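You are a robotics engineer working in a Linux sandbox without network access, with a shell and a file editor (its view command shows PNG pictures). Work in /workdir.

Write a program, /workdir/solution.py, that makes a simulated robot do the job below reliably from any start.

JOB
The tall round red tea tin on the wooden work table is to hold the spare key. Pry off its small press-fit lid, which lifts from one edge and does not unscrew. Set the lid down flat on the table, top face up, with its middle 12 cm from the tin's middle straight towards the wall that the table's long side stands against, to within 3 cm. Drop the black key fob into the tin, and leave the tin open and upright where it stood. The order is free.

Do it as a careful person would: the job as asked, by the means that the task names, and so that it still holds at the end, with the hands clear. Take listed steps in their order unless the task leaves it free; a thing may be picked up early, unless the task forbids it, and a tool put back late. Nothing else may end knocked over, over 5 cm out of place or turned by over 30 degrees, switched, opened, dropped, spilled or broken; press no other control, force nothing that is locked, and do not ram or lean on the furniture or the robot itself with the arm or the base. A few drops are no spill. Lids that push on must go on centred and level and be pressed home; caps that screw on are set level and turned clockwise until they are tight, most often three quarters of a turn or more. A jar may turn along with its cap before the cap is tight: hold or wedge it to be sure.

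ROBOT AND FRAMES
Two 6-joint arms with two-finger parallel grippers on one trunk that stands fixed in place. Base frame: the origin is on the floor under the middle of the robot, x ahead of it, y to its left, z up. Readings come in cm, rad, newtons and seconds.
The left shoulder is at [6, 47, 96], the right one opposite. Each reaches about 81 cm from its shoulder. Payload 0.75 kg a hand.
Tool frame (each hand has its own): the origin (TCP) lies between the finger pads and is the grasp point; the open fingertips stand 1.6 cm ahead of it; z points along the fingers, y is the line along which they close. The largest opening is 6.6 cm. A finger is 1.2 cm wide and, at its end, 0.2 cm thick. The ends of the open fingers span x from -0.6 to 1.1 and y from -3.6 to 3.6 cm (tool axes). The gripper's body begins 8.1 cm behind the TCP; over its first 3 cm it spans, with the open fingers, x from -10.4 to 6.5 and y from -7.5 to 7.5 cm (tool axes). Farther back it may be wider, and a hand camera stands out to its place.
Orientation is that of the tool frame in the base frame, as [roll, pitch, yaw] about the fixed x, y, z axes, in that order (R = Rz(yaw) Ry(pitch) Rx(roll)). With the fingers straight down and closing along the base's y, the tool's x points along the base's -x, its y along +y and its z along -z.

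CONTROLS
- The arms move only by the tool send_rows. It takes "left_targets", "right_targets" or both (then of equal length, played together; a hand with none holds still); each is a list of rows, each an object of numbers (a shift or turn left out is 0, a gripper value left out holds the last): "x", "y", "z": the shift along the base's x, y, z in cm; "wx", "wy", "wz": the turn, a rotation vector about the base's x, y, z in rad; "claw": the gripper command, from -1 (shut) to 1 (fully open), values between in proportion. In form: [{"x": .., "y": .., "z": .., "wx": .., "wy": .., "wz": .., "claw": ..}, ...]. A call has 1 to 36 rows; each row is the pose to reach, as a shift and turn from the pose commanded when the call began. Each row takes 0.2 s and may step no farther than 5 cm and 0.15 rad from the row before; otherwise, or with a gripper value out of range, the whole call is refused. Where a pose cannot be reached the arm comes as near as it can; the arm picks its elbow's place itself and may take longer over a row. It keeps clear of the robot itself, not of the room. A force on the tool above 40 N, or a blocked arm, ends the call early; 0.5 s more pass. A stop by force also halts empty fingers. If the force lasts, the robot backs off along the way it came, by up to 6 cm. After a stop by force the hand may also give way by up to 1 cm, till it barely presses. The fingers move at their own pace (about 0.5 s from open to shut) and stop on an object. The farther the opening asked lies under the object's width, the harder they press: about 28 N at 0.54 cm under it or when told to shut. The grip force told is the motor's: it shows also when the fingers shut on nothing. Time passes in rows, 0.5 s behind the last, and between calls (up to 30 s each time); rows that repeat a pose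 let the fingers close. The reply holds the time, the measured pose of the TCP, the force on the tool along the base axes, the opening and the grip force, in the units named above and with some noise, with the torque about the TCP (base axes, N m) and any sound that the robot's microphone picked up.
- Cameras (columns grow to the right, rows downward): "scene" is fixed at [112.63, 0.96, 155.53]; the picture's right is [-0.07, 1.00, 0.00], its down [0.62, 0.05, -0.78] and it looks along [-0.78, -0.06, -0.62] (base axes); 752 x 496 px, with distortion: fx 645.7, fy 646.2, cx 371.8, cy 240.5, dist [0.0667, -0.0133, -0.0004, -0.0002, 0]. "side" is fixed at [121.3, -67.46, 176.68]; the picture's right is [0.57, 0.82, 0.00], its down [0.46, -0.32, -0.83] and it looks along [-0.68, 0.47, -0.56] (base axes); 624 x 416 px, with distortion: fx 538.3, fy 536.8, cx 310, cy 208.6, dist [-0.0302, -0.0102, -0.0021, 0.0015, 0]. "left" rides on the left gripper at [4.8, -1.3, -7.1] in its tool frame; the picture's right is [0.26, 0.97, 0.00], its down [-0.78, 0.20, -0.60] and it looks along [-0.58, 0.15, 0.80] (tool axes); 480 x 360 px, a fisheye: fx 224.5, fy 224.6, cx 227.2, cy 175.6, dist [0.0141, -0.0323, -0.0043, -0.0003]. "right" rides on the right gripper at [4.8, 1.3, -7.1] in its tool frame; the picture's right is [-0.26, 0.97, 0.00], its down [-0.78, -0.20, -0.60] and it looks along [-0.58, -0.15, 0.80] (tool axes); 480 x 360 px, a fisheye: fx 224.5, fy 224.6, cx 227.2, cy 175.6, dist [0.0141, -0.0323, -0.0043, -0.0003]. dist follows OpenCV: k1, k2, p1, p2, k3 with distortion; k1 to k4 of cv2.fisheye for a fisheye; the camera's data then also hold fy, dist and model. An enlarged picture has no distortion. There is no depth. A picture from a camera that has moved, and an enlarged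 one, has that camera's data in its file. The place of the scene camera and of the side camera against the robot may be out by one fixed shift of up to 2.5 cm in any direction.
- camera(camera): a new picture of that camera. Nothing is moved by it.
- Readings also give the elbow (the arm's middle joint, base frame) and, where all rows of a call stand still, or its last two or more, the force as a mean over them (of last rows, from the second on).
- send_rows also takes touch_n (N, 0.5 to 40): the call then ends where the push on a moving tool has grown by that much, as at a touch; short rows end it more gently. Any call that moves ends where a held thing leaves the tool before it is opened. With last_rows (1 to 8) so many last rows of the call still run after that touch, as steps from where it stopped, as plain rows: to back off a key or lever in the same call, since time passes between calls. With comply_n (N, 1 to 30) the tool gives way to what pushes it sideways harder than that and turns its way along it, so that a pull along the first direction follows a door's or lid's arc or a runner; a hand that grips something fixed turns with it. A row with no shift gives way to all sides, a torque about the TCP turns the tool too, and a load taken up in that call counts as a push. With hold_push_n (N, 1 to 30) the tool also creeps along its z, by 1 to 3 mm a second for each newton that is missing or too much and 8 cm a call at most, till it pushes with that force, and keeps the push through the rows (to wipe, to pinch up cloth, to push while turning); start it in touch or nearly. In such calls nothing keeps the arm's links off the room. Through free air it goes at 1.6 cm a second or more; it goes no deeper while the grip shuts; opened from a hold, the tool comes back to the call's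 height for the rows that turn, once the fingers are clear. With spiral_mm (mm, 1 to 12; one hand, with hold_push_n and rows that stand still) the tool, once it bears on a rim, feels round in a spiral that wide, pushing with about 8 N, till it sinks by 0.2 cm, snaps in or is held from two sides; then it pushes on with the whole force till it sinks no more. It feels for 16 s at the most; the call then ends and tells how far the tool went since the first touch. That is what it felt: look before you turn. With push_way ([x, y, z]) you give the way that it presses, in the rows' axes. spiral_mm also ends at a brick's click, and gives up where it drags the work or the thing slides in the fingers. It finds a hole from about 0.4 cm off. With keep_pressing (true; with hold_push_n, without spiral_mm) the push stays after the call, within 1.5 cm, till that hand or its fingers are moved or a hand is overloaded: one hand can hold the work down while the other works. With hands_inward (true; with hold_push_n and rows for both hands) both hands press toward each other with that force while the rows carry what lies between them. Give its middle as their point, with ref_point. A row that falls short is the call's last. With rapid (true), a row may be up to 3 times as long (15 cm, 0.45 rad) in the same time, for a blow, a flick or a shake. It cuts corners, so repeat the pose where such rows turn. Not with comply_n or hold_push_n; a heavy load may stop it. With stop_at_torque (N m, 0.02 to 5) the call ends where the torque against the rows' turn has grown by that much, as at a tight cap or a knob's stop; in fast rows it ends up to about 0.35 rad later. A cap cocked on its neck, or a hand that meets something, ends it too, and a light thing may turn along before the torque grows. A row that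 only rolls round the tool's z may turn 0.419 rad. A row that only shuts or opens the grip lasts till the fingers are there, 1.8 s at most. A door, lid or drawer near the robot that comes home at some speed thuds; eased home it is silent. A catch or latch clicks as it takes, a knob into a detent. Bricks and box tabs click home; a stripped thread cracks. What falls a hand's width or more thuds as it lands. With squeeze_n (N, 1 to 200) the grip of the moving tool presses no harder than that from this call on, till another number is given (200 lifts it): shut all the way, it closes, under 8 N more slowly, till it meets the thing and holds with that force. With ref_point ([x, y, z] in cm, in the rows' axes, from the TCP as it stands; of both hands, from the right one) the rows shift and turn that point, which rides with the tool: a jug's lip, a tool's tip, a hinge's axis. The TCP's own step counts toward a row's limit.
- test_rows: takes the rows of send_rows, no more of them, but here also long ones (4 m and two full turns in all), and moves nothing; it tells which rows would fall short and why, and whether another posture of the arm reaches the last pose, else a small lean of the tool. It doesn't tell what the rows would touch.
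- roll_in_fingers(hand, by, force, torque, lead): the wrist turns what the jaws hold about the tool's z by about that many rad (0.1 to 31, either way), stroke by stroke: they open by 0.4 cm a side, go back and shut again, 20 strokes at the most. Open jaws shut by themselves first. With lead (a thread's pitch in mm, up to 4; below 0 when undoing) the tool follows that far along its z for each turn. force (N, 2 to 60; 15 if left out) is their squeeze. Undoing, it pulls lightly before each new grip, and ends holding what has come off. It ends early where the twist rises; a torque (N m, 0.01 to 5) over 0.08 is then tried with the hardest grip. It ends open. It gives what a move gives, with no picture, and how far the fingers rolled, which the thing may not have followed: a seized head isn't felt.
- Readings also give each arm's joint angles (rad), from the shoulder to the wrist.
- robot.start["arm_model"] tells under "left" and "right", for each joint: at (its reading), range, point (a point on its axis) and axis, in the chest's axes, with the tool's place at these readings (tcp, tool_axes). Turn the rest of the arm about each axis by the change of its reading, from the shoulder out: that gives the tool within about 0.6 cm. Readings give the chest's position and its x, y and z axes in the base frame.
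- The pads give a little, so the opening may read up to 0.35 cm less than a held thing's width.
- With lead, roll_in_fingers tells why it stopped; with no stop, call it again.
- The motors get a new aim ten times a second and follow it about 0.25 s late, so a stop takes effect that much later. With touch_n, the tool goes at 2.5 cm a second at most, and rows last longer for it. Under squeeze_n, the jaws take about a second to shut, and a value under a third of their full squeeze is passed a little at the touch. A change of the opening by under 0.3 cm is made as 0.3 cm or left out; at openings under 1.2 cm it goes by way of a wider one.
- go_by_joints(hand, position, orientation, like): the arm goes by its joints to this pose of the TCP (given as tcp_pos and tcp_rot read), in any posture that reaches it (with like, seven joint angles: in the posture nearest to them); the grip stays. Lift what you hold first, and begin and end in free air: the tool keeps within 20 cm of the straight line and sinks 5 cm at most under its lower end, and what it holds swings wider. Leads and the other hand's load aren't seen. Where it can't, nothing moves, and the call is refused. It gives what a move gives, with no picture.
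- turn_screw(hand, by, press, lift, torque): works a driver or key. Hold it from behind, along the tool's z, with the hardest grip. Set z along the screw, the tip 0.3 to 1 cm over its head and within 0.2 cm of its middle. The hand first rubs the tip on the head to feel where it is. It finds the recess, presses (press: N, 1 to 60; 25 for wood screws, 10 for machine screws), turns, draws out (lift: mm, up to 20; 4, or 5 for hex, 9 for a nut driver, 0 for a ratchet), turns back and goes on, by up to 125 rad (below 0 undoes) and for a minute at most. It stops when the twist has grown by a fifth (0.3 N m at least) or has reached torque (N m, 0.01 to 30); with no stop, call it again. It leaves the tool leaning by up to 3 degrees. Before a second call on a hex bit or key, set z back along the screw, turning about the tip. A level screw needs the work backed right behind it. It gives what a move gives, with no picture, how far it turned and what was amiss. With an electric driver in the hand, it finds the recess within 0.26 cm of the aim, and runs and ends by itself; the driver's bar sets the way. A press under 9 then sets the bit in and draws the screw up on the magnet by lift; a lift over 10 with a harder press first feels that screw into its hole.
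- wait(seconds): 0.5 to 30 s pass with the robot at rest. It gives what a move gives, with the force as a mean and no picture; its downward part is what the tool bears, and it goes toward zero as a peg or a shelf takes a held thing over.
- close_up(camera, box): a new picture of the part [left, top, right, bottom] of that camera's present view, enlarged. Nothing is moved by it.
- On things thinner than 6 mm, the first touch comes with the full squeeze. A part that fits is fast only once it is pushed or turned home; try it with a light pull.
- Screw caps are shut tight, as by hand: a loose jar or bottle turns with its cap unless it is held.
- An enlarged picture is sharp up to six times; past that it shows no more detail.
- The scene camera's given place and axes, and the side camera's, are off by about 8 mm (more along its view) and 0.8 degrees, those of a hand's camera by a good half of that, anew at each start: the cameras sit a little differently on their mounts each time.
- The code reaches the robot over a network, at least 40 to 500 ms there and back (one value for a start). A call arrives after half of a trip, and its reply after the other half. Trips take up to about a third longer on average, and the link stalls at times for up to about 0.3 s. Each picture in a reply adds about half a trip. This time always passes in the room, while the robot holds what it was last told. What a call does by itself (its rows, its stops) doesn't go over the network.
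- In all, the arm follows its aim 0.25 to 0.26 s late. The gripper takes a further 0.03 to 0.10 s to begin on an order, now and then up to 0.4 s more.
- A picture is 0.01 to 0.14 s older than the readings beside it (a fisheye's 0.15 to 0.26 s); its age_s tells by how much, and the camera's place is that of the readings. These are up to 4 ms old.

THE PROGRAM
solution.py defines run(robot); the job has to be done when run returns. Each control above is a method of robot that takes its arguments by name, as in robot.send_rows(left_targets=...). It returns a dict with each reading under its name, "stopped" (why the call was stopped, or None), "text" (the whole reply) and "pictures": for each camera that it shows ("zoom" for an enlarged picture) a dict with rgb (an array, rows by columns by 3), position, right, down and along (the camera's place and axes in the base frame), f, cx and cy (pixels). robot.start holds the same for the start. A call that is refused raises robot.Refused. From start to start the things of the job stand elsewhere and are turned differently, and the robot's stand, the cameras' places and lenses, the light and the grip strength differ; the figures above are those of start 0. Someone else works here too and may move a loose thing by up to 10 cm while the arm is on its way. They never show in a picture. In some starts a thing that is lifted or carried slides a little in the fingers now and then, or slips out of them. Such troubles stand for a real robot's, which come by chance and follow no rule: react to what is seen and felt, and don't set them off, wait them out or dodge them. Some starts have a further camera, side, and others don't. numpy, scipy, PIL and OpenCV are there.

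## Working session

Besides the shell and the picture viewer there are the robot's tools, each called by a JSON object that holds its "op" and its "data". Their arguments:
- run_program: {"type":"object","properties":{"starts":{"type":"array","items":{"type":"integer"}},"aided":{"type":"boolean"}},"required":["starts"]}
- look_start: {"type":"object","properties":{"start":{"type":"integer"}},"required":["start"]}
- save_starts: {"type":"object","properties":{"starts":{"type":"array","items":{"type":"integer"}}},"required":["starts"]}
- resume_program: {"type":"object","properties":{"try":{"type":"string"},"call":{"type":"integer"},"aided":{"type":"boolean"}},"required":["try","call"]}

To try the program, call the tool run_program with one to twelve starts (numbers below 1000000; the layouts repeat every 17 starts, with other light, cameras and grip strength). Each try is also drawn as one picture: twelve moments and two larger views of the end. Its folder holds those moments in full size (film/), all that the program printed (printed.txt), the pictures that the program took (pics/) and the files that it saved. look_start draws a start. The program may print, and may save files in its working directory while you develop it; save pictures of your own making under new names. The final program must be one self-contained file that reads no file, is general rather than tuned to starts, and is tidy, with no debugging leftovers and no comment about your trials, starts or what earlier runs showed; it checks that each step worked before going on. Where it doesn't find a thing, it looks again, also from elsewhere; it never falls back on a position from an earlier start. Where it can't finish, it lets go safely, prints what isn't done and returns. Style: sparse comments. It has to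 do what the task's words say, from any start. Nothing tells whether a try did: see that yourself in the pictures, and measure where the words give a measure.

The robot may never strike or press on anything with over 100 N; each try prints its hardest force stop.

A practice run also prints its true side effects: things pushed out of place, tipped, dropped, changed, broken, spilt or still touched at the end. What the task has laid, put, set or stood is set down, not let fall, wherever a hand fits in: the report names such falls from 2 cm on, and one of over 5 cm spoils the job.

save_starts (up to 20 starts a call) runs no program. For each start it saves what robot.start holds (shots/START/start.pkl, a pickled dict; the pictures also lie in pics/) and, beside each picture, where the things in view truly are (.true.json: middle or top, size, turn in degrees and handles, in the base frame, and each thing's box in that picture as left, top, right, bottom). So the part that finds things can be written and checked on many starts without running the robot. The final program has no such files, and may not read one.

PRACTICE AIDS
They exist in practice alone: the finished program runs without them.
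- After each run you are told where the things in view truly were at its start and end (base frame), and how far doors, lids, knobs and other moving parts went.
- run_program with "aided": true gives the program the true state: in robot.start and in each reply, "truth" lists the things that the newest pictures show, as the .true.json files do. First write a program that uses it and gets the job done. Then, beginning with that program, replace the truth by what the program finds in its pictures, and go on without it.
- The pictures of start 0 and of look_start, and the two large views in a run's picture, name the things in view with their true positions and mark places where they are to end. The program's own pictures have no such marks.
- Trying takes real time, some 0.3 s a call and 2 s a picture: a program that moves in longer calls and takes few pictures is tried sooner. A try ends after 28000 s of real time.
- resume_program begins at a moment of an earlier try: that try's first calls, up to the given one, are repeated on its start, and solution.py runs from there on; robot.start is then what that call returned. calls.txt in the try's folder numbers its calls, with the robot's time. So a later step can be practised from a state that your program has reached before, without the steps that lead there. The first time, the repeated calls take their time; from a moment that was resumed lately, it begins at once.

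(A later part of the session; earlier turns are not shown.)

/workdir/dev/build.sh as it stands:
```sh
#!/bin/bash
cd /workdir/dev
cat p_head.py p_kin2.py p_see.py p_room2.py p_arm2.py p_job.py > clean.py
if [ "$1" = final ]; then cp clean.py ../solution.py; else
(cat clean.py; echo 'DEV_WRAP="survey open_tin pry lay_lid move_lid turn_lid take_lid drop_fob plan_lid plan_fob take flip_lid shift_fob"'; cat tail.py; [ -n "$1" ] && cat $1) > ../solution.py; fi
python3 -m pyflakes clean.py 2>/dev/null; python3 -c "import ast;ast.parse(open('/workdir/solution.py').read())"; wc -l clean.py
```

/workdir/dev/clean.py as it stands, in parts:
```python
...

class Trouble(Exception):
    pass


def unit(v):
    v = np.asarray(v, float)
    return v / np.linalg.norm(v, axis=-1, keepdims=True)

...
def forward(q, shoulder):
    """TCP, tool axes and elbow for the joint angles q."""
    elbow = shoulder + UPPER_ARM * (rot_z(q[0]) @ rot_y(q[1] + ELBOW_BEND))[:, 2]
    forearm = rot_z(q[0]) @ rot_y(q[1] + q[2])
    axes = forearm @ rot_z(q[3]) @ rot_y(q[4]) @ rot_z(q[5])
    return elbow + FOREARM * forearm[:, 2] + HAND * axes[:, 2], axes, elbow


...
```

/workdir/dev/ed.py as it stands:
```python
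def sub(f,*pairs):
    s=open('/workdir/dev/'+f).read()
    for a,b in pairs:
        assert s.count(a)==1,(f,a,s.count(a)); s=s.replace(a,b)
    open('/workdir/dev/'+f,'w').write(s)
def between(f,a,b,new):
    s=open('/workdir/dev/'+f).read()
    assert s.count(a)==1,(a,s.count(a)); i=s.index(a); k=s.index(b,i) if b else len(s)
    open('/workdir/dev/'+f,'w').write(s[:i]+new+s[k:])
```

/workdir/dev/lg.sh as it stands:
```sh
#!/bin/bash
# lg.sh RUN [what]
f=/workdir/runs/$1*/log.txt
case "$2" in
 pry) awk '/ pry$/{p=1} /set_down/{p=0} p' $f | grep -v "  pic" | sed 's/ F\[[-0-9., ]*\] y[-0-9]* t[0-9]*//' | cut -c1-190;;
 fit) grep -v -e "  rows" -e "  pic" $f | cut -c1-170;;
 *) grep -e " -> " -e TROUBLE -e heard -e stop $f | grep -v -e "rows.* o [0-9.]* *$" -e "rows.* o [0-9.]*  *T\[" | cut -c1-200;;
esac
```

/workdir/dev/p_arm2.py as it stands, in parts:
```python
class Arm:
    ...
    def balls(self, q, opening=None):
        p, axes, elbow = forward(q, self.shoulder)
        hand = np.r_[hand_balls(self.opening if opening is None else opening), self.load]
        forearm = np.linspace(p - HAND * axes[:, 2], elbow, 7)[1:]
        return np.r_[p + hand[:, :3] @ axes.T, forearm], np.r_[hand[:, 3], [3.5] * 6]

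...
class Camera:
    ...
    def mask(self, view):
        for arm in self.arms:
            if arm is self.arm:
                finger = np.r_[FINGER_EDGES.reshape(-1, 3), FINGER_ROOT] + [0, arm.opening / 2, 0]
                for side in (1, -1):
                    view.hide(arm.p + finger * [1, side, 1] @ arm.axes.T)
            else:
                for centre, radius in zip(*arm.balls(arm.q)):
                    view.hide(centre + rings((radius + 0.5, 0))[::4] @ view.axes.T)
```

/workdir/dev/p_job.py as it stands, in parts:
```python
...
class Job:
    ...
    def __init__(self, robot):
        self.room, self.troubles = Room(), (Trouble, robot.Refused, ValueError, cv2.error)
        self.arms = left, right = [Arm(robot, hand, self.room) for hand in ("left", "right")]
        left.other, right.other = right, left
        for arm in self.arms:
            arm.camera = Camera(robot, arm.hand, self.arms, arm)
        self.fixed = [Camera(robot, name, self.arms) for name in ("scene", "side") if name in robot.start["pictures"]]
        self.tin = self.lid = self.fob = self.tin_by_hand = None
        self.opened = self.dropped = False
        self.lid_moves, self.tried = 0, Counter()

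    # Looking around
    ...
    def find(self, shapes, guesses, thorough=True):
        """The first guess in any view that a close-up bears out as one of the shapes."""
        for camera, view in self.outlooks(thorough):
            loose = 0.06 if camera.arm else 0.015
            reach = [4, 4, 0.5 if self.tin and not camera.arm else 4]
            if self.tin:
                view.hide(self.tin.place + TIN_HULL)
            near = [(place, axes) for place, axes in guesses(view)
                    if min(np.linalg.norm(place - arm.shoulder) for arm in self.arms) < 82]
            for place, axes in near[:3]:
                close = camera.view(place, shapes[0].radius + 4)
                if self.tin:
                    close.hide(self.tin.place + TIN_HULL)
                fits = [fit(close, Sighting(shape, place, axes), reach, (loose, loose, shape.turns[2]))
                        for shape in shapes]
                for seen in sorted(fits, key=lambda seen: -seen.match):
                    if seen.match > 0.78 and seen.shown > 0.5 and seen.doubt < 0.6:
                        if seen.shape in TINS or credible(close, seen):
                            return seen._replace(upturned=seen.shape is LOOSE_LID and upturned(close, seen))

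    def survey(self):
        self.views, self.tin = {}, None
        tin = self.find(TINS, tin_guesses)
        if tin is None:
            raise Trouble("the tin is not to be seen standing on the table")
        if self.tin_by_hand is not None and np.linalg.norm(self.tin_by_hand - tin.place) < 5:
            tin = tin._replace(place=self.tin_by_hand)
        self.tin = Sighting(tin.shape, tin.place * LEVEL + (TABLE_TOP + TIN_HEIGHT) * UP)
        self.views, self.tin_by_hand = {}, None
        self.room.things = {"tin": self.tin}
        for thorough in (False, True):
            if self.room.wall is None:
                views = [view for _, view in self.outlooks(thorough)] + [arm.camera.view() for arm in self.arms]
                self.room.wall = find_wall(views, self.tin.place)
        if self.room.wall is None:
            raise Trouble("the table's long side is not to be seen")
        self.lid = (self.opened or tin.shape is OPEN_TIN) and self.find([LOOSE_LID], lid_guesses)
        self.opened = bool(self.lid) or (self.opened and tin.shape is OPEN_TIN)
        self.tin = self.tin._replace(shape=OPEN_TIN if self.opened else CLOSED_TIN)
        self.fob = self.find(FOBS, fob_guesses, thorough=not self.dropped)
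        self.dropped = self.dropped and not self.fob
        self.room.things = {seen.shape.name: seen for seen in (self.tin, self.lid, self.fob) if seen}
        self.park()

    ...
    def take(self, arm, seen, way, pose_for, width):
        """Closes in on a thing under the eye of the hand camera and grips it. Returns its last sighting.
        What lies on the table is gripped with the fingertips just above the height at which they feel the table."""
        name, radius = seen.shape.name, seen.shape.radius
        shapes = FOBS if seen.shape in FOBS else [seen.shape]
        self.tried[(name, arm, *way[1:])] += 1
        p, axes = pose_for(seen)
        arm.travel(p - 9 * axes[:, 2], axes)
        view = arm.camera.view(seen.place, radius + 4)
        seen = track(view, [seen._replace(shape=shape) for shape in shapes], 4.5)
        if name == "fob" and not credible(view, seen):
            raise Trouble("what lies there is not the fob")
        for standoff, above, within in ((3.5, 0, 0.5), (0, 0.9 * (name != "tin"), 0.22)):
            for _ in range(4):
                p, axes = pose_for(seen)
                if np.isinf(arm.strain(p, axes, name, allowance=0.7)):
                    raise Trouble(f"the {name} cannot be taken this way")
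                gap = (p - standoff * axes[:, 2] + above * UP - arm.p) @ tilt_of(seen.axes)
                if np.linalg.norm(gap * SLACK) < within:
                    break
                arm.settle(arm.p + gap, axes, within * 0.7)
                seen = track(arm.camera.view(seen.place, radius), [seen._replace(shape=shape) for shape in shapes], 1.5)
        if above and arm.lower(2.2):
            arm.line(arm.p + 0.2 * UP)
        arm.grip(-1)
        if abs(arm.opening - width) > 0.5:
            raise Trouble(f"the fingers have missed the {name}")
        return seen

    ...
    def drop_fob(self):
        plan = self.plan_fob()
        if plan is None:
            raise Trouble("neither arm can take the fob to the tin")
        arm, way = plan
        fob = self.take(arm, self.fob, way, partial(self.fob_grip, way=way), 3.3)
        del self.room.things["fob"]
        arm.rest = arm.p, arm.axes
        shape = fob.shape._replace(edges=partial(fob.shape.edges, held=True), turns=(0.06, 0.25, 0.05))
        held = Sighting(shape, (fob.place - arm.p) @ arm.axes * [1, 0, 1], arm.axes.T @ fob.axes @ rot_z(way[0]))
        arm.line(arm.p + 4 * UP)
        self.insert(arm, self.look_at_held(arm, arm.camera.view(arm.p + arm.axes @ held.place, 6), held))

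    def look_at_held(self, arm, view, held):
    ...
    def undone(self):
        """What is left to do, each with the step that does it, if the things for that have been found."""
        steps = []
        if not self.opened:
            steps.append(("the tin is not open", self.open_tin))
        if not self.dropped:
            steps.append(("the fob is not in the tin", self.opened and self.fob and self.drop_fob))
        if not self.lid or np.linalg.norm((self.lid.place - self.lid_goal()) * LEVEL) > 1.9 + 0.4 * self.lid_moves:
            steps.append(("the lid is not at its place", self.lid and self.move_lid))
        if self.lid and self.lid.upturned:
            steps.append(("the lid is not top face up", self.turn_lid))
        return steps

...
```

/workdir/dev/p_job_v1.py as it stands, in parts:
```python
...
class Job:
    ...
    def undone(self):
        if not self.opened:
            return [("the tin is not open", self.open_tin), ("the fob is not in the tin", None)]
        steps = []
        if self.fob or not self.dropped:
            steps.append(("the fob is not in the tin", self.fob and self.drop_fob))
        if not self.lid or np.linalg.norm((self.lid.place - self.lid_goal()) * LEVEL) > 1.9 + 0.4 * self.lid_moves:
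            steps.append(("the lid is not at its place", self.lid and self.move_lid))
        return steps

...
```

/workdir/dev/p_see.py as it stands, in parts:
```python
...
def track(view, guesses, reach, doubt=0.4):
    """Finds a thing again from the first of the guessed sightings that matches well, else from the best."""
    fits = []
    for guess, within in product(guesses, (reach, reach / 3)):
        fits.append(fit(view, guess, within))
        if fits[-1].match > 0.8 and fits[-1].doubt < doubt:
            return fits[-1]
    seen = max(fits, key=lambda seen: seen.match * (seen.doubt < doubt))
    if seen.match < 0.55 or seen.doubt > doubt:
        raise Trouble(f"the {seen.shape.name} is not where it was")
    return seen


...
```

View /workdir/pics/t.png

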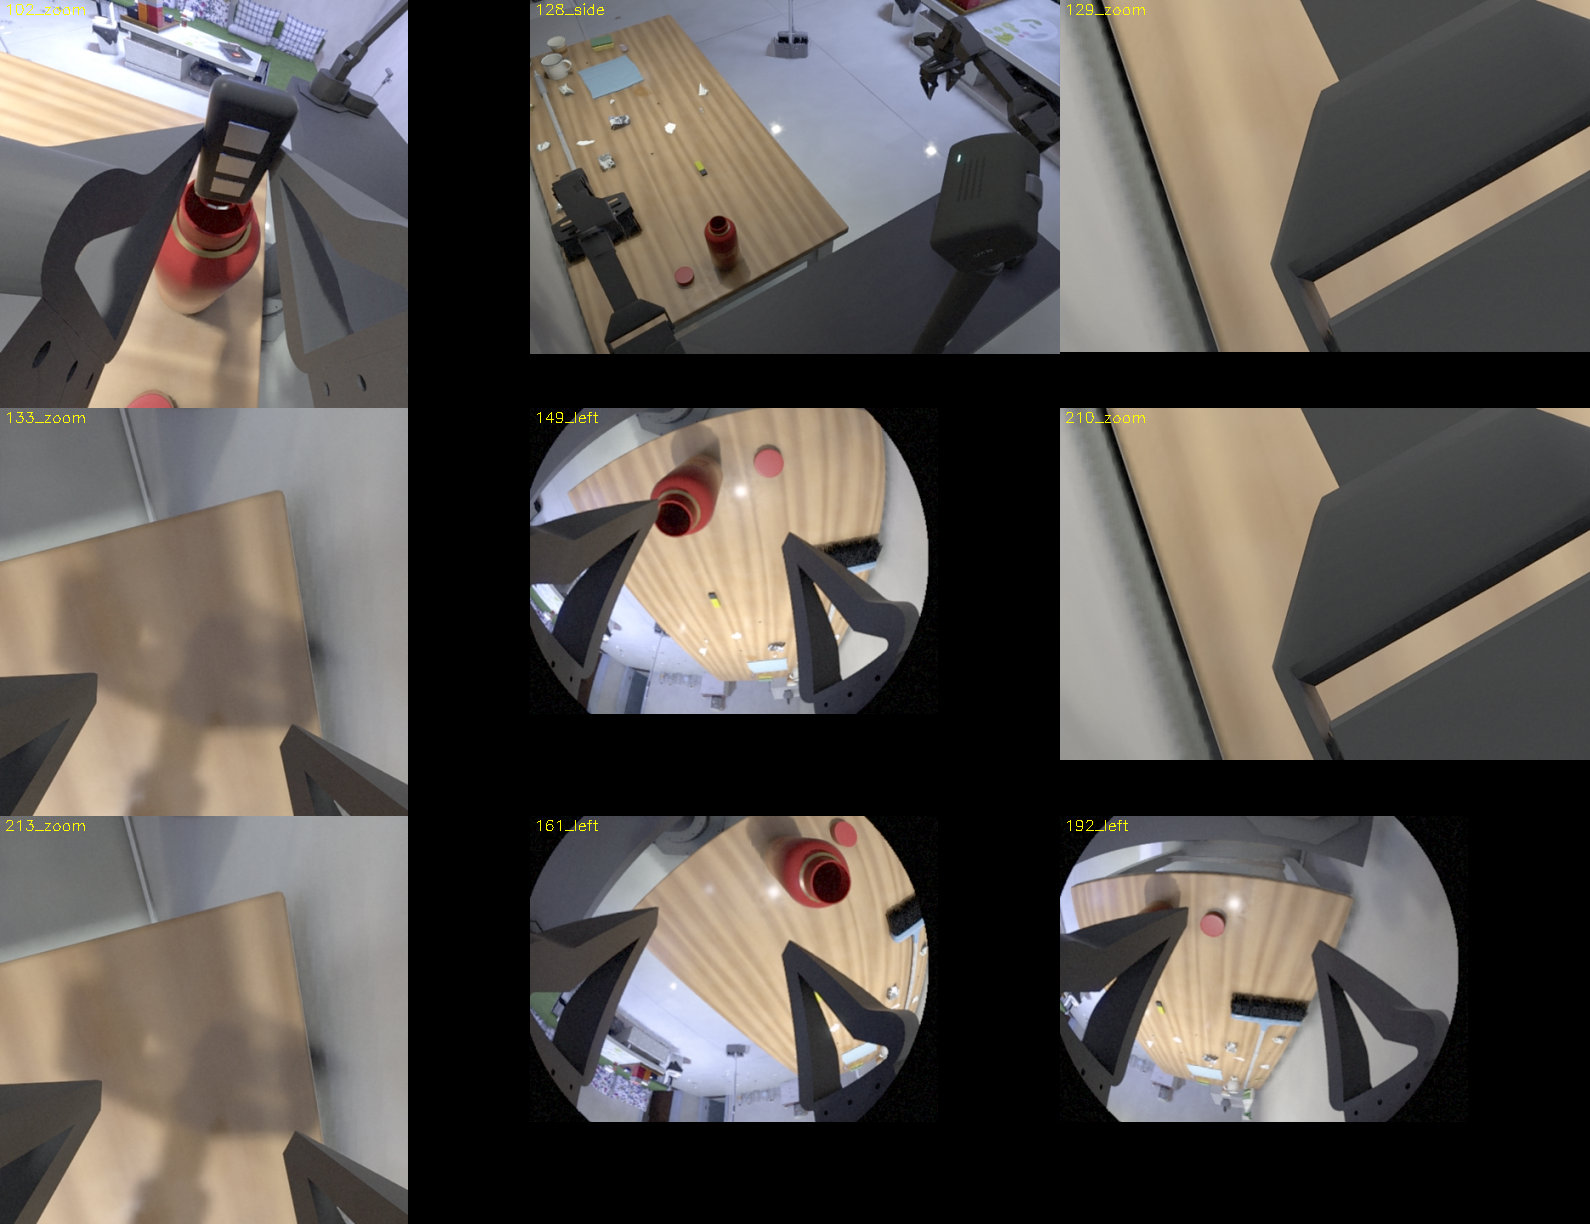

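```bash
cd /workdir/dev; python3 - <<'E'
from ed import *
sub('p_head.py',('''class Trouble(Exception):
    pass
''','''class Trouble(Exception):
    pass


class Missing(Trouble):
    pass
'''))
sub('p_see.py',('''raise Trouble(f"the {seen.shape.name} is not where it was")''','''raise Missing(f"the {seen.shape.name} is not where it was")'''))
sub('p_arm2.py',('''                for centre, radius in zip(*arm.balls(arm.q)):
''','''                upper_arm = np.linspace(arm.shoulder, forward(arm.q, arm.shoulder)[2], 7)
                for centre, radius in [*zip(*arm.balls(arm.q)), *product(upper_arm, [6.5])]:
'''))
sub('p_job.py',
('''        self.lid_moves, self.tried = 0, Counter()
''','''        self.lid_moves, self.tried, self.empty_places = 0, Counter(), []
'''),
('''        """The first guess in any view that a close-up bears out as one of the shapes."""
''','''        """The first guess in any view that a close-up bears out as one of the shapes.
        A fixed camera is not believed where a hand has twice found nothing."""
'''),
('''                    if seen.match > 0.78 and seen.shown > 0.5 and seen.doubt < 0.6:
''','''                    refuted = not camera.arm and sum(np.linalg.norm(seen.place - at) < 3 for at in self.empty_places) > 1
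                    if seen.match > 0.78 and seen.shown > 0.5 and seen.doubt < 0.6 and not refuted:
'''),
('''        self.dropped = self.dropped and not self.fob
''',''),
('''raise Trouble("what lies there is not the fob")''','''raise Missing("what lies there is not the fob")'''),
('''        fob = self.take(arm, self.fob, way, partial(self.fob_grip, way=way), 3.3)
        del self.room.things["fob"]
''','''        try:
            fob = self.take(arm, self.fob, way, partial(self.fob_grip, way=way), 3.3)
        except Missing:
            self.empty_places.append(self.fob.place)
            raise
        self.dropped, self.empty_places = False, []
        del self.room.things["fob"]
'''),
('''        if not self.dropped:
            steps.append''','''        if self.fob or not self.dropped:
            steps.append'''))
sub('p_job.py',('''                    refuted = not camera.arm and sum(np.linalg.norm(seen.place - at) < 3 for at in self.empty_places) > 1
                    if seen.match > 0.78 and seen.shown > 0.5 and seen.doubt < 0.6 and not refuted:
''','''                    misses = sum(np.linalg.norm(seen.place - at) < 3 for at in self.empty_places)
                    if seen.match > 0.78 and seen.shown > 0.5 and seen.doubt < 0.6 and (camera.arm or misses < 2):
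'''))
E
./build.sh; awk 'length>120' clean.py | wc -l; ls /workdir/shots | wc -l; ls *.py | tr '\n' ' '
```

```text
1110 clean.py
0
17
cal_f.py cal_f2.py cal_k.py cal_t.py cal_w.py clean.py cover.py cover2.py e1.py e2.py e3.py e4.py e5.py e6.py ed.py final_v1.py fit0.py hol.py kin.py lib0.py m0.py m1.py mont.py mv.py off61.py p_arm.py p_arm0.py p_arm2.py p_arm2_v1.py p_arm2_v2.py p_cam.py p_const.py p_head.py p_job.py p_job_v1.py p_job_v2.py p_job_v3.py p_job_v4.py p_job_v5.py p_kin.py p_kin2.py p_room.py p_room2.py p_see.py par.py reach.py sv.py t_btn.py t_fob.py t_glob.py t_mask.py t_near.py t_open.py t_wall.py tail.py x.py x_fr.py x_pry.py 
```

{"op": "run_program", "data": {"starts": [1006], "aided": true}}

```text
start 1006: the program ran to its end; ended at 126 s after 110 calls; force stops 0; side effects: none; picture: runs/028_start1006/film.png
truly, at the start (base frame, cm): round red tea caddy middle [35.7, 21.2, 87.3], turned -180.0 degrees; round red tea caddy lid middle [35.7, 21.2, 95.9], turned -180.0 degrees; work table top [100.0, 35.5, 78.0], turned -180.0 degrees; key fob middle [37.8, 7.8, 78.7], turned 70.0 degrees; round caddy top [35.7, 21.2, 78.4], turned -180.0 degrees
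truly, at the end (base frame, cm): round red tea caddy middle [35.6, 21.2, 87.3], turned 180.0 degrees; round red tea caddy lid middle [35.9, 34.7, 79.1], turned -166.0 degrees; work table top [100.0, 35.5, 78.0], turned -180.0 degrees; key fob middle [35.7, 22.7, 82.6], turned -92.0 degrees; round caddy top [35.6, 21.2, 78.4], turned 180.0 degrees
truly, parts that move: bristles turns from -50 (shut) to 50 (open) degrees: -0.9 at the start, -0.9 to -0.9 on the way, -0.9 at the end; bristles turns from -50 (shut) to 50 (open) degrees: -0.9 at the start, -0.9 to -0.9 on the way, -0.9 at the end; bristles turns from -50 (shut) to 50 (open) degrees: 0 at the start, 0 to 0 on the way, 0 at the end; bristles turns from -50 (shut) to 50 (open) degrees: 0 at the start, 0 to 0 on the way, 0 at the end; bristles turns from -50 (shut) to 50 (open) degrees: -0.9 at the start, -0.9 to -0.9 on the way, -0.9 at the end; bristles turns from -50 (shut) to 50 (open) degrees: 0 at the start, 0 to 0 on the way, 0 at the end; bristles turns from -50 (shut) to 50 (open) degrees: -0.9 at the start, -0.9 to -0.9 on the way, -0.9 at the end; bristles turns from -50 (shut) to 50 (open) degrees: 0 at the start, 0 to 0 on the way, 0 at the end
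Done.
```

```bash
cd /workdir; dev/lg.sh 028_start1006 | cut -c1-260 | tail -3; grep "fit fob" runs/028_start1006/log.txt | tail -8 | cut -c1-140; tail -1 runs/028_start1006/log.txt | cut -c1-250
```

```text
  53   53.3 plan_fob -> ('left', array([0. , 0.2, 0. ])) 0.2s
  97  111.8   rows l 3 [0 0 0] 1 -> [34.62 21.65 97.73] [ 3.13 -1.37 -1.56] F [-0.  1.  3.] o 6.6  heard: thud T[35.6, 21.2, 87.3] y180 t0 L[35.9, 34.7, 79.1] y-166 t0 F[35.7, 22.7, 82.6] y-92 t108
 110  120.8 survey -> tin [35.33 21.96 96.6 ] lid [35.43 35.68 78.74] goal [35.31 33.96 78.  ] fob None wall [-0.  1.] 64 | T[35.6, 21.2, 87.3] y180 t0 L[35.9, 34.7, 79.1] y-166 t0 F[35.7, 22.7, 82.6]
  80   94.2   fit fob [ 34.61  20.77 105.17] moved [ 0.   -0.14  0.02] up [-0.02  1.    0.  ] s 0.90 m 0.97 d 0.03
  82   96.5   fit fob [ 34.45  20.58 103.78] moved [ 0.04  0.05 -0.03] up [-0.01  1.    0.01] s 0.88 m 0.98 d 0.04
  84   98.9   fit fob [ 34.47  20.6  102.32] moved [0.   0.01 0.03] up [-0.01  1.    0.02] s 0.88 m 0.91 d 0.04
  86  101.1   fit fob [ 34.44  20.44 100.78] moved [-0.02  0.02 -0.02] up [-0.01  1.    0.01] s 0.89 m 0.87 d 0.04
 107  120.8   fit fob [ 36.58 -17.79  78.77] moved [-0.42  0.46  0.02] up [ 0. -0.  1.] s 1.00 m 0.30 d 0.30
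 107  120.8   fit fob- [ 36.59 -17.79  78.77] moved [-0.41  0.46  0.02] up [ 0. -0.  1.] s 1.00 m 0.66 d 0.30
 108  120.8   fit fob [ 41.6  -18.18  78.8 ] moved [-3.15 -0.18  0.05] up [ 0.   -0.01  1.  ] s 1.00 m 0.21 d 0.31
 108  120.8   fit fob- [ 40.65 -17.75  78.8 ] moved [-4.1   0.25  0.05] up [ 0. -0.  1.] s 1.00 m 0.59 d 0.33
 110  120.8 survey -> tin [35.33 21.96 96.6 ] lid [35.43 35.68 78.74] goal [35.31 33.96 78.  ] fob None wall [-0.  1.] 64 | T[35.6, 21.2, 87.3] y180 t0 L[35.9, 34.7, 79.1] y-166 t0 F[35.7, 22.7, 82.6] y-92 t108
```

```bash
cd /workdir/dev; ./build.sh final; cp ../solution.py final_v2.py; md5sum ../solution.py
```

```text
1110 clean.py
2b0bee6023fc79a33e4bf44dfc43f559  ../solution.py
```

{"op": "run_program", "data": {"starts": [1011,1012,1013,1014,1015,1016,1017,2001,2002,2003,2004,2005]}}

```text
start 1011: the program ran to its end; ended at 176 s after 114 calls; force stops 0; side effects: none; picture: runs/029_start1011/film.png
truly, at the start (base frame, cm): round red tea caddy middle [38.7, 19.1, 87.3], turned -180.0 degrees; round red tea caddy lid middle [38.7, 19.1, 95.9], turned -180.0 degrees; work table top [100.0, 35.5, 78.0], turned -180.0 degrees; key fob middle [44.2, 6.6, 78.7], turned 111.0 degrees; round caddy top [38.7, 19.1, 78.4], turned -180.0 degrees; bristles middle [60.6, 42.4, 81.0], turned to -0.9 degrees (shut -50.0, open 50.0); bristles middle [60.6, 48.1, 81.0], turned to -0.9 degrees (shut -50.0, open 50.0); bristles middle [60.6, 42.4, 79.0], turned to 0.0 degrees (shut -50.0, open 50.0)
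truly, at the end (base frame, cm): round red tea caddy middle [39.1, 19.0, 87.3], turned -179.0 degrees; round red tea caddy lid middle [39.6, 30.8, 79.1], turned 164.0 degrees; work table top [100.0, 35.5, 78.0], turned -180.0 degrees; round caddy top [39.1, 19.0, 78.4], turned -179.0 degrees
truly, parts that move: bristles turns from -50 (shut) to 50 (open) degrees: -0.9 at the start, -0.9 to -0.9 on the way, -0.9 at the end; bristles turns from -50 (shut) to 50 (open) degrees: -0.9 at the start, -0.9 to -0.9 on the way, -0.9 at the end; bristles turns from -50 (shut) to 50 (open) degrees: 0 at the start, 0 to 0 on the way, 0 at the end; bristles turns from -50 (shut) to 50 (open) degrees: 0 at the start, 0 to 0 on the way, 0 at the end; bristles turns from -50 (shut) to 50 (open) degrees: -0.9 at the start, -0.9 to -0.9 on the way, -0.9 at the end; bristles turns from -50 (shut) to 50 (open) degrees: 0 at the start, 0 to 0 on the way, 0 at the end; bristles turns from -50 (shut) to 50 (open) degrees: -0.9 at the start, -0.9 to -0.9 on the way, -0.9 at the end; left work table drawer slides from 0 (shut) to 330 (open) mm: 0 at the start, 0 to 0 on the way, 0 at the end
Done.

start 1012: the program ran to its end; ended at 144 s after 120 calls; force stops 0; side effects: none; picture: runs/029_start1012/film.png
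truly, at the start (base frame, cm): round red tea caddy middle [41.5, 13.7, 87.3], turned -180.0 degrees; round red tea caddy lid middle [41.5, 13.7, 95.9], turned -180.0 degrees; work table top [100.0, 40.5, 78.0], turned -180.0 degrees; key fob middle [28.6, -0.6, 78.7], turned 8.0 degrees; round caddy top [41.5, 13.7, 78.4], turned -180.0 degrees
truly, at the end (base frame, cm): round red tea caddy middle [41.7, 13.7, 87.3], turned 180.0 degrees; round red tea caddy lid middle [41.7, 25.6, 79.1], turned 149.0 degrees; work table top [100.0, 40.5, 78.0], turned -180.0 degrees; key fob middle [41.7, 15.9, 83.1], turned 91.0 degrees; round caddy top [41.7, 13.7, 78.4], turned 180.0 degrees
truly, parts that move: bristles turns from -50 (shut) to 50 (open) degrees: -0.9 at the start, -0.9 to -0.9 on the way, -0.9 at the end; bristles turns from -50 (shut) to 50 (open) degrees: 0 at the start, 0 to 0 on the way, 0 at the end; bristles turns from -50 (shut) to 50 (open) degrees: -0.9 at the start, -0.9 to -0.9 on the way, -0.9 at the end; bristles turns from -50 (shut) to 50 (open) degrees: 0 at the start, 0 to 0 on the way, 0 at the end; left work table drawer slides from 0 (shut) to 330 (open) mm: 0 at the start, 0 to 0 on the way, 0 at the end; bristles turns from -50 (shut) to 50 (open) degrees: -0.9 at the start, -0.9 to -0.9 on the way, -0.9 at the end; bristles turns from -50 (shut) to 50 (open) degrees: 0 at the start, 0 to 0 on the way, 0 at the end; bristles turns from -50 (shut) to 50 (open) degrees: -0.9 at the start, -0.9 to -0.9 on the way, -0.9 at the end
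Done.

start 1013: the program ran to its end; ended at 146 s after 126 calls; force stops 0; side effects: none; picture: runs/029_start1013/film.png
truly, at the start (base frame, cm): round red tea caddy middle [55.8, 2.6, 87.3], turned 135.0 degrees; round red tea caddy lid middle [55.8, 2.6, 95.9], turned 135.0 degrees; work table top [117.0, -24.4, 78.0], turned 135.0 degrees; key fob middle [43.0, -17.5, 78.7], turned -4.0 degrees
truly, at the end (base frame, cm): round red tea caddy middle [55.5, 2.4, 87.3], turned 131.0 degrees; round red tea caddy lid middle [63.5, 10.5, 79.1], turned 93.0 degrees; work table top [117.0, -24.4, 78.0], turned 135.0 degrees; key fob middle [55.8, 2.6, 81.2], turned 28.0 degrees; round caddy top [55.5, 2.4, 78.4], turned 131.0 degrees
truly, parts that move: left work table drawer slides from 0 (shut) to 330 (open) mm: 0 at the start, 0 to 0 on the way, 0 at the end; bristles turns from -50 (shut) to 50 (open) degrees: -0.9 at the start, -0.9 to -0.9 on the way, -0.9 at the end; bristles turns from -50 (shut) to 50 (open) degrees: -0.9 at the start, -0.9 to -0.9 on the way, -0.9 at the end; bristles turns from -50 (shut) to 50 (open) degrees: 0 at the start, 0 to 0 on the way, 0 at the end; bristles turns from -50 (shut) to 50 (open) degrees: -0.9 at the start, -0.9 to -0.9 on the way, -0.9 at the end; bristles turns from -50 (shut) to 50 (open) degrees: 0 at the start, 0 to 0 on the way, 0 at the end; bristles turns from -50 (shut) to 50 (open) degrees: -0.9 at the start, -0.9 to -0.9 on the way, -0.9 at the end; bristles turns from -50 (shut) to 50 (open) degrees: 0 at the start, 0 to 0 on the way, 0 at the end
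Done.

start 1014: the program ran to its end; ended at 152 s after 120 calls; force stops 0; side effects: none; picture: runs/029_start1014/film.png
truly, at the start (base frame, cm): round red tea caddy middle [43.6, 20.7, 87.3], turned -180.0 degrees; round red tea caddy lid middle [43.6, 20.7, 95.9], turned -180.0 degrees; work table top [105.0, 35.5, 78.0], turned -180.0 degrees; key fob middle [49.9, 4.3, 78.7], turned 106.0 degrees; round caddy top [43.6, 20.7, 78.4], turned -180.0 degrees
truly, at the end (base frame, cm): round red tea caddy middle [43.6, 20.6, 87.3], turned 176.0 degrees; round red tea caddy lid middle [43.0, 32.4, 79.1], turned 157.0 degrees; work table top [105.0, 35.5, 78.0], turned -180.0 degrees; key fob middle [42.9, 22.4, 83.1], turned 151.0 degrees; round caddy top [43.6, 20.6, 78.4], turned 176.0 degrees
truly, parts that move: bristles turns from -50 (shut) to 50 (open) degrees: -0.9 at the start, -0.9 to -0.9 on the way, -0.9 at the end; bristles turns from -50 (shut) to 50 (open) degrees: -0.9 at the start, -0.9 to -0.9 on the way, -0.9 at the end; bristles turns from -50 (shut) to 50 (open) degrees: 0 at the start, 0 to 0 on the way, 0 at the end; bristles turns from -50 (shut) to 50 (open) degrees: 0 at the start, 0 to 0 on the way, 0 at the end; bristles turns from -50 (shut) to 50 (open) degrees: -0.9 at the start, -0.9 to -0.9 on the way, -0.9 at the end; bristles turns from -50 (shut) to 50 (open) degrees: 0 at the start, 0 to 0 on the way, 0 at the end; left work table drawer slides from 0 (shut) to 330 (open) mm: 0 at the start, 0 to 0 on the way, 0 at the end; bristles turns from -50 (shut) to 50 (open) degrees: -0.9 at the start, -0.9 to -0.9 on the way, -0.9 at the end
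Done.

start 1015: the program ran to its end; ended at 138 s after 118 calls; force stops 0; side effects: none; picture: runs/029_start1015/film.png
truly, at the start (base frame, cm): round red tea caddy middle [61.5, 17.0, 87.3], turned -180.0 degrees; round red tea caddy lid middle [61.5, 17.0, 95.9], turned -180.0 degrees; work table top [105.0, 40.5, 78.0], turned -180.0 degrees; key fob middle [46.6, -3.1, 78.7], turned -12.0 degrees; round caddy top [61.5, 17.0, 78.4], turned -180.0 degrees
truly, at the end (base frame, cm): round red tea caddy middle [61.5, 17.0, 87.3], turned 179.0 degrees; round red tea caddy lid middle [62.0, 29.7, 79.1], turned 134.0 degrees; work table top [105.0, 40.5, 78.0], turned -180.0 degrees; key fob middle [61.8, 17.2, 81.2], turned 26.0 degrees; round caddy top [61.5, 17.0, 78.4], turned 179.0 degrees
truly, parts that move: bristles turns from -50 (shut) to 50 (open) degrees: -0.9 at the start, -0.9 to -0.9 on the way, -0.9 at the end; bristles turns from -50 (shut) to 50 (open) degrees: 0 at the start, 0 to 0 on the way, 0 at the end; bristles turns from -50 (shut) to 50 (open) degrees: -0.9 at the start, -0.9 to -0.9 on the way, -0.9 at the end; bristles turns from -50 (shut) to 50 (open) degrees: 0 at the start, 0 to 0 on the way, 0 at the end; bristles turns from -50 (shut) to 50 (open) degrees: -0.9 at the start, -0.9 to -0.9 on the way, -0.9 at the end; bristles turns from -50 (shut) to 50 (open) degrees: 0 at the start, 0 to 0 on the way, 0 at the end; left work table drawer slides from 0 (shut) to 330 (open) mm: 0 at the start, 0 to 0 on the way, 0 at the end; bristles turns from -50 (shut) to 50 (open) degrees: -0.9 at the start, -0.9 to -0.9 on the way, -0.9 at the end
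Done.

start 1016: the program ran to its end; ended at 147 s after 126 calls; force stops 0; side effects: none; picture: runs/029_start1016/film.png
truly, at the start (base frame, cm): round red tea caddy middle [38.0, 12.3, 87.3], turned -180.0 degrees; round red tea caddy lid middle [38.0, 12.3, 95.9], turned -180.0 degrees; work table top [100.0, 35.5, 78.0], turned -180.0 degrees; key fob middle [34.6, 1.1, 78.7], turned -152.0 degrees; round caddy top [38.0, 12.3, 78.4], turned -180.0 degrees
truly, at the end (base frame, cm): round red tea caddy middle [38.2, 12.4, 87.3], turned -180.0 degrees; round red tea caddy lid middle [37.5, 24.0, 79.1], turned 168.0 degrees; work table top [100.0, 35.5, 78.0], turned -180.0 degrees; key fob middle [39.4, 13.8, 83.1], turned 21.0 degrees; round caddy top [38.2, 12.4, 78.4], turned -180.0 degrees
truly, parts that move: bristles turns from -50 (shut) to 50 (open) degrees: -0.9 at the start, -0.9 to -0.9 on the way, -0.9 at the end; bristles turns from -50 (shut) to 50 (open) degrees: -0.9 at the start, -0.9 to -0.9 on the way, -0.9 at the end; bristles turns from -50 (shut) to 50 (open) degrees: 0 at the start, 0 to 0 on the way, 0 at the end; bristles turns from -50 (shut) to 50 (open) degrees: 0 at the start, 0 to 0 on the way, 0 at the end; bristles turns from -50 (shut) to 50 (open) degrees: -0.9 at the start, -0.9 to -0.9 on the way, -0.9 at the end; bristles turns from -50 (shut) to 50 (open) degrees: 0 at the start, 0 to 0 on the way, 0 at the end; left work table drawer slides from 0 (shut) to 330 (open) mm: 0 at the start, 0 to 0 on the way, 0 at the end; bristles turns from -50 (shut) to 50 (open) degrees: -0.9 at the start, -0.9 to -0.9 on the way, -0.9 at the end
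Done.

start 1017: the program ran to its end; ended at 199 s after 164 calls; force stops 0; side effects: none; picture: runs/029_start1017/film.png
truly, at the start (base frame, cm): round red tea caddy middle [42.2, 25.6, 87.3], turned -180.0 degrees; round red tea caddy lid middle [42.2, 25.6, 95.9], turned -180.0 degrees; work table top [100.0, 40.5, 78.0], turned -180.0 degrees; key fob middle [34.3, 12.0, 78.7], turned 155.0 degrees; round caddy top [42.2, 25.6, 78.4], turned -180.0 degrees
truly, at the end (base frame, cm): round red tea caddy middle [42.3, 25.3, 87.3], turned 177.0 degrees; round red tea caddy lid middle [41.5, 36.6, 79.1], turned 172.0 degrees; work table top [100.0, 40.5, 78.0], turned -180.0 degrees; key fob middle [41.4, 23.6, 83.1], turned -37.0 degrees; round caddy top [42.3, 25.3, 78.4], turned 177.0 degrees
truly, parts that move: bristles turns from -50 (shut) to 50 (open) degrees: -0.9 at the start, -0.9 to -0.9 on the way, -0.9 at the end; bristles turns from -50 (shut) to 50 (open) degrees: -0.9 at the start, -0.9 to -0.9 on the way, -0.9 at the end; bristles turns from -50 (shut) to 50 (open) degrees: 0 at the start, 0 to 0 on the way, 0 at the end; bristles turns from -50 (shut) to 50 (open) degrees: 0 at the start, 0 to 0 on the way, 0 at the end; bristles turns from -50 (shut) to 50 (open) degrees: -0.9 at the start, -0.9 to -0.9 on the way, -0.9 at the end; bristles turns from -50 (shut) to 50 (open) degrees: 0 at the start, 0 to 0 on the way, 0 at the end; bristles turns from -50 (shut) to 50 (open) degrees: -0.9 at the start, -0.9 to -0.9 on the way, -0.9 at the end; bristles turns from -50 (shut) to 50 (open) degrees: 0 at the start, 0 to 0 on the way, 0 at the end
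Trying again: the tin is not where it was
Done.

start 2001: the program ran to its end; ended at 144 s after 119 calls; force stops 0; side effects: none; picture: runs/029_start2001/film.png
truly, at the start (base frame, cm): round red tea caddy middle [61.5, 17.0, 87.3], turned -180.0 degrees; round red tea caddy lid middle [61.5, 17.0, 95.9], turned -180.0 degrees; work table top [105.0, 40.5, 78.0], turned -180.0 degrees; key fob middle [46.6, -3.1, 78.7], turned -12.0 degrees; round caddy top [61.5, 17.0, 78.4], turned -180.0 degrees
truly, at the end (base frame, cm): round red tea caddy middle [61.5, 17.1, 87.3], turned -180.0 degrees; round red tea caddy lid middle [62.2, 29.5, 79.1], turned 134.0 degrees; work table top [105.0, 40.5, 78.0], turned -180.0 degrees; key fob middle [60.0, 16.5, 82.7], turned 14.0 degrees; round caddy top [61.5, 17.1, 78.4], turned -180.0 degrees
truly, parts that move: bristles turns from -50 (shut) to 50 (open) degrees: -0.9 at the start, -0.9 to -0.9 on the way, -0.9 at the end; bristles turns from -50 (shut) to 50 (open) degrees: 0 at the start, 0 to 0 on the way, 0 at the end; bristles turns from -50 (shut) to 50 (open) degrees: -0.9 at the start, -0.9 to -0.9 on the way, -0.9 at the end; bristles turns from -50 (shut) to 50 (open) degrees: 0 at the start, 0 to 0 on the way, 0 at the end; bristles turns from -50 (shut) to 50 (open) degrees: -0.9 at the start, -0.9 to -0.9 on the way, -0.9 at the end; bristles turns from -50 (shut) to 50 (open) degrees: 0 at the start, 0 to 0 on the way, 0 at the end; left work table drawer slides from 0 (shut) to 330 (open) mm: 0 at the start, 0 to 0 on the way, 0 at the end; bristles turns from -50 (shut) to 50 (open) degrees: -0.9 at the start, -0.9 to -0.9 on the way, -0.9 at the end
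Done.

start 2002: the program ran to its end; ended at 230 s after 184 calls; force stops 0; side effects: key fob was dropped, not set down; picture: runs/029_start2002/film.png
truly, at the start (base frame, cm): round red tea caddy middle [38.0, 12.3, 87.3], turned -180.0 degrees; round red tea caddy lid middle [38.0, 12.3, 95.9], turned -180.0 degrees; work table top [100.0, 35.5, 78.0], turned -180.0 degrees; key fob middle [34.6, 1.1, 78.7], turned -152.0 degrees; round caddy top [38.0, 12.3, 78.4], turned -180.0 degrees
truly, at the end (base frame, cm): round red tea caddy middle [38.1, 12.2, 87.3], turned -180.0 degrees; round red tea caddy lid middle [37.7, 24.1, 79.1], turned 169.0 degrees; work table top [100.0, 35.5, 78.0], turned -180.0 degrees; key fob middle [18.9, -7.4, 5.3], turned -74.0 degrees; round caddy top [38.1, 12.2, 78.4], turned -180.0 degrees
truly, parts that move: bristles turns from -50 (shut) to 50 (open) degrees: -0.9 at the start, -0.9 to -0.9 on the way, -0.9 at the end; bristles turns from -50 (shut) to 50 (open) degrees: -0.9 at the start, -0.9 to -0.9 on the way, -0.9 at the end; bristles turns from -50 (shut) to 50 (open) degrees: 0 at the start, 0 to 0 on the way, 0 at the end; bristles turns from -50 (shut) to 50 (open) degrees: 0 at the start, 0 to 0 on the way, 0 at the end; bristles turns from -50 (shut) to 50 (open) degrees: -0.9 at the start, -0.9 to -0.9 on the way, -0.9 at the end; bristles turns from -50 (shut) to 50 (open) degrees: 0 at the start, 0 to 0 on the way, 0 at the end; left work table drawer slides from 0 (shut) to 330 (open) mm: 0 at the start, 0 to 0 on the way, 0 at the end; bristles turns from -50 (shut) to 50 (open) degrees: -0.9 at the start, -0.9 to -0.9 on the way, -0.9 at the end
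Trying again: the left arm stopped: stopped in row 8 (left hand): the held thing left the tool; the commanded pose is now the measured one
Not done: the fob is not in the tin

start 2003: the program ran to its end; ended at 174 s after 122 calls; force stops 0; side effects: none; picture: runs/029_start2003/film.png
truly, at the start (base frame, cm): round red tea caddy middle [42.2, 25.6, 87.3], turned -180.0 degrees; round red tea caddy lid middle [42.2, 25.6, 95.9], turned -180.0 degrees; work table top [100.0, 40.5, 78.0], turned -180.0 degrees; key fob middle [34.3, 12.0, 78.7], turned 155.0 degrees; round caddy top [42.2, 25.6, 78.4], turned -180.0 degrees
truly, at the end (base frame, cm): round red tea caddy middle [42.1, 25.6, 87.3], turned 179.0 degrees; round red tea caddy lid middle [41.7, 37.5, 79.1], turned 159.0 degrees; work table top [100.0, 40.5, 78.0], turned -180.0 degrees; key fob middle [41.6, 26.5, 82.7], turned -19.0 degrees; round caddy top [42.1, 25.6, 78.4], turned 179.0 degrees
truly, parts that move: bristles turns from -50 (shut) to 50 (open) degrees: -0.9 at the start, -0.9 to -0.9 on the way, -0.9 at the end; bristles turns from -50 (shut) to 50 (open) degrees: 0 at the start, 0 to 0 on the way, 0 at the end; bristles turns from -50 (shut) to 50 (open) degrees: -0.9 at the start, -0.9 to -0.9 on the way, -0.9 at the end; bristles turns from -50 (shut) to 50 (open) degrees: 0 at the start, 0 to 0 on the way, 0 at the end; bristles turns from -50 (shut) to 50 (open) degrees: -0.9 at the start, -0.9 to -0.9 on the way, -0.9 at the end; bristles turns from -50 (shut) to 50 (open) degrees: 0 at the start, 0 to 0 on the way, 0 at the end; left work table drawer slides from 0 (shut) to 330 (open) mm: 0 at the start, 0 to 0 on the way, 0 at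 the end; bristles turns from -50 (shut) to 50 (open) degrees: -0.9 at the start, -0.9 to -0.9 on the way, -0.9 at the end
Done.

start 2004: the program ran to its end; ended at 154 s after 142 calls; force stops 0; side effects: none; picture: runs/029_start2004/film.png
truly, at the start (base frame, cm): round red tea caddy middle [52.8, 23.1, 87.3], turned -180.0 degrees; round red tea caddy lid middle [52.8, 23.1, 95.9], turned -180.0 degrees; work table top [100.0, 35.5, 78.0], turned -180.0 degrees; key fob middle [29.3, 6.7, 78.7], turned -79.0 degrees; round caddy top [52.8, 23.1, 78.4], turned -180.0 degrees
truly, at the end (base frame, cm): round red tea caddy middle [52.8, 23.1, 87.3], turned -180.0 degrees; round red tea caddy lid middle [53.1, 35.6, 79.1], turned 164.0 degrees; work table top [100.0, 35.5, 78.0], turned -180.0 degrees; key fob middle [50.8, 23.1, 83.1], turned -62.0 degrees; round caddy top [52.8, 23.1, 78.4], turned -180.0 degrees
truly, parts that move: bristles turns from -50 (shut) to 50 (open) degrees: -0.9 at the start, -0.9 to -0.9 on the way, -0.9 at the end; bristles turns from -50 (shut) to 50 (open) degrees: -0.9 at the start, -0.9 to -0.9 on the way, -0.9 at the end; bristles turns from -50 (shut) to 50 (open) degrees: 0 at the start, 0 to 0 on the way, 0 at the end; bristles turns from -50 (shut) to 50 (open) degrees: 0 at the start, 0 to 0 on the way, 0 at the end; bristles turns from -50 (shut) to 50 (open) degrees: -0.9 at the start, -0.9 to -0.9 on the way, -0.9 at the end; bristles turns from -50 (shut) to 50 (open) degrees: 0 at the start, 0 to 0 on the way, 0 at the end; bristles turns from -50 (shut) to 50 (open) degrees: -0.9 at the start, -0.9 to -0.9 on the way, -0.9 at the end; bristles turns from -50 (shut) to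 50 (open) degrees: 0 at the start, 0 to 0 on the way, 0 at the end
Trying again: the left arm stopped: stopped in row 1 (left hand): the held thing left the tool; the commanded pose is now the measured one
Done.

start 2005: the program ran to its end; ended at 151 s after 115 calls; force stops 0; side effects: none; picture: runs/029_start2005/film.png
truly, at the start (base frame, cm): round red tea caddy middle [41.9, 0.5, 87.3], turned 135.0 degrees; round red tea caddy lid middle [41.9, 0.5, 95.9], turned 135.0 degrees; work table top [110.0, -31.5, 78.0], turned 135.0 degrees; key fob middle [33.9, -13.7, 78.7], turned 59.0 degrees
truly, at the end (base frame, cm): round red tea caddy middle [42.4, 0.7, 87.3], turned 136.0 degrees; round red tea caddy lid middle [49.9, 10.0, 79.1], turned 115.0 degrees; work table top [110.0, -31.5, 78.0], turned 135.0 degrees; key fob middle [42.3, 0.9, 81.2], turned 112.0 degrees; round caddy top [42.4, 0.7, 78.4], turned 136.0 degrees
truly, parts that move: bristles turns from -50 (shut) to 50 (open) degrees: -0.9 at the start, -0.9 to -0.9 on the way, -0.9 at the end; bristles turns from -50 (shut) to 50 (open) degrees: 0 at the start, 0 to 0 on the way, 0 at the end; bristles turns from -50 (shut) to 50 (open) degrees: -0.9 at the start, -0.9 to -0.9 on the way, -0.9 at the end; left work table drawer slides from 0 (shut) to 330 (open) mm: 0 at the start, 0 to 0 on the way, 0 at the end
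Done.
```

```bash
cd /workdir; ls runs/029_start2002/film; grep -n -B3 -A2 -i "left the\|stop" runs/029_start2002/calls.txt | head -20; ls runs/029_start2002/pics | grep png | tr '\n' ' ' | cut -c1-700; echo; ls runs/029_start1017/pics | grep png | tr '\n' ' '
```

```text
00_0s.png
01_3s.png
02_26s.png
03_44s.png
04_59s.png
05_75s.png
06_92s.png
07_109s.png
08_141s.png
09_162s.png
10_194s.png
11_230s.png
000_left.png 000_right.png 000_scene.png 000_side.png 002_scene.png 003_scene.png 004_zoom.png 005_zoom.png 006_scene.png 007_side.png 008_zoom.png 009_side.png 010_left.png 011_left.png 012_right.png 013_right.png 014_zoom.png 019_zoom.png 022_zoom.png 024_zoom.png 038_zoom.png 059_scene.png 060_zoom.png 061_zoom.png 062_scene.png 063_zoom.png 064_zoom.png 071_zoom.png 073_zoom.png 076_zoom.png 085_zoom.png 093_scene.png 094_zoom.png 095_zoom.png 096_scene.png 097_zoom.png 098_zoom.png 099_side.png 100_zoom.png 103_left.png 104_zoom.png 105_zoom.png 109_right.png 110_zoom.png 115_left.png 116_zoom.png 117_zoom.png 124_right.png 125_zoom.png 126_zoom.png 132_left.png 133_zoom.png 139_right.p

000_left.png 000_right.png 000_scene.png 000_side.png 002_scene.png 003_scene.png 004_zoom.png 005_zoom.png 006_scene.png 007_side.png 008_zoom.png 009_side.png 010_left.png 011_left.png 012_right.png 013_right.png 014_zoom.png 018_zoom.png 021_zoom.png 023_zoom.png 026_zoom.png 031_zoom.png 047_zoom.png 070_scene.png 071_zoom.png 072_zoom.png 073_scene.png 074_zoom.png 075_zoom.png 080_zoom.png 083_zoom.png 085_zoom.png 095_zoom.png 101_zoom.png 123_scene.png 124_zoom.png 125_zoom.png 126_scene.png 127_zoom.png 128_zoom.png 132_zoom.png 134_zoom.png 137_zoom.png 147_zoom.png 154_zoom.png 156_zoom.png 158_zoom.png 160_zoom.png 162_zoom.png 165_zoom.png 182_scene.png 183_zoom.png 184_zoom.png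 185_scene.png 186_zoom.png 187_zoom.png 188_zoom.png 189_side.png 190_zoom.png 
```

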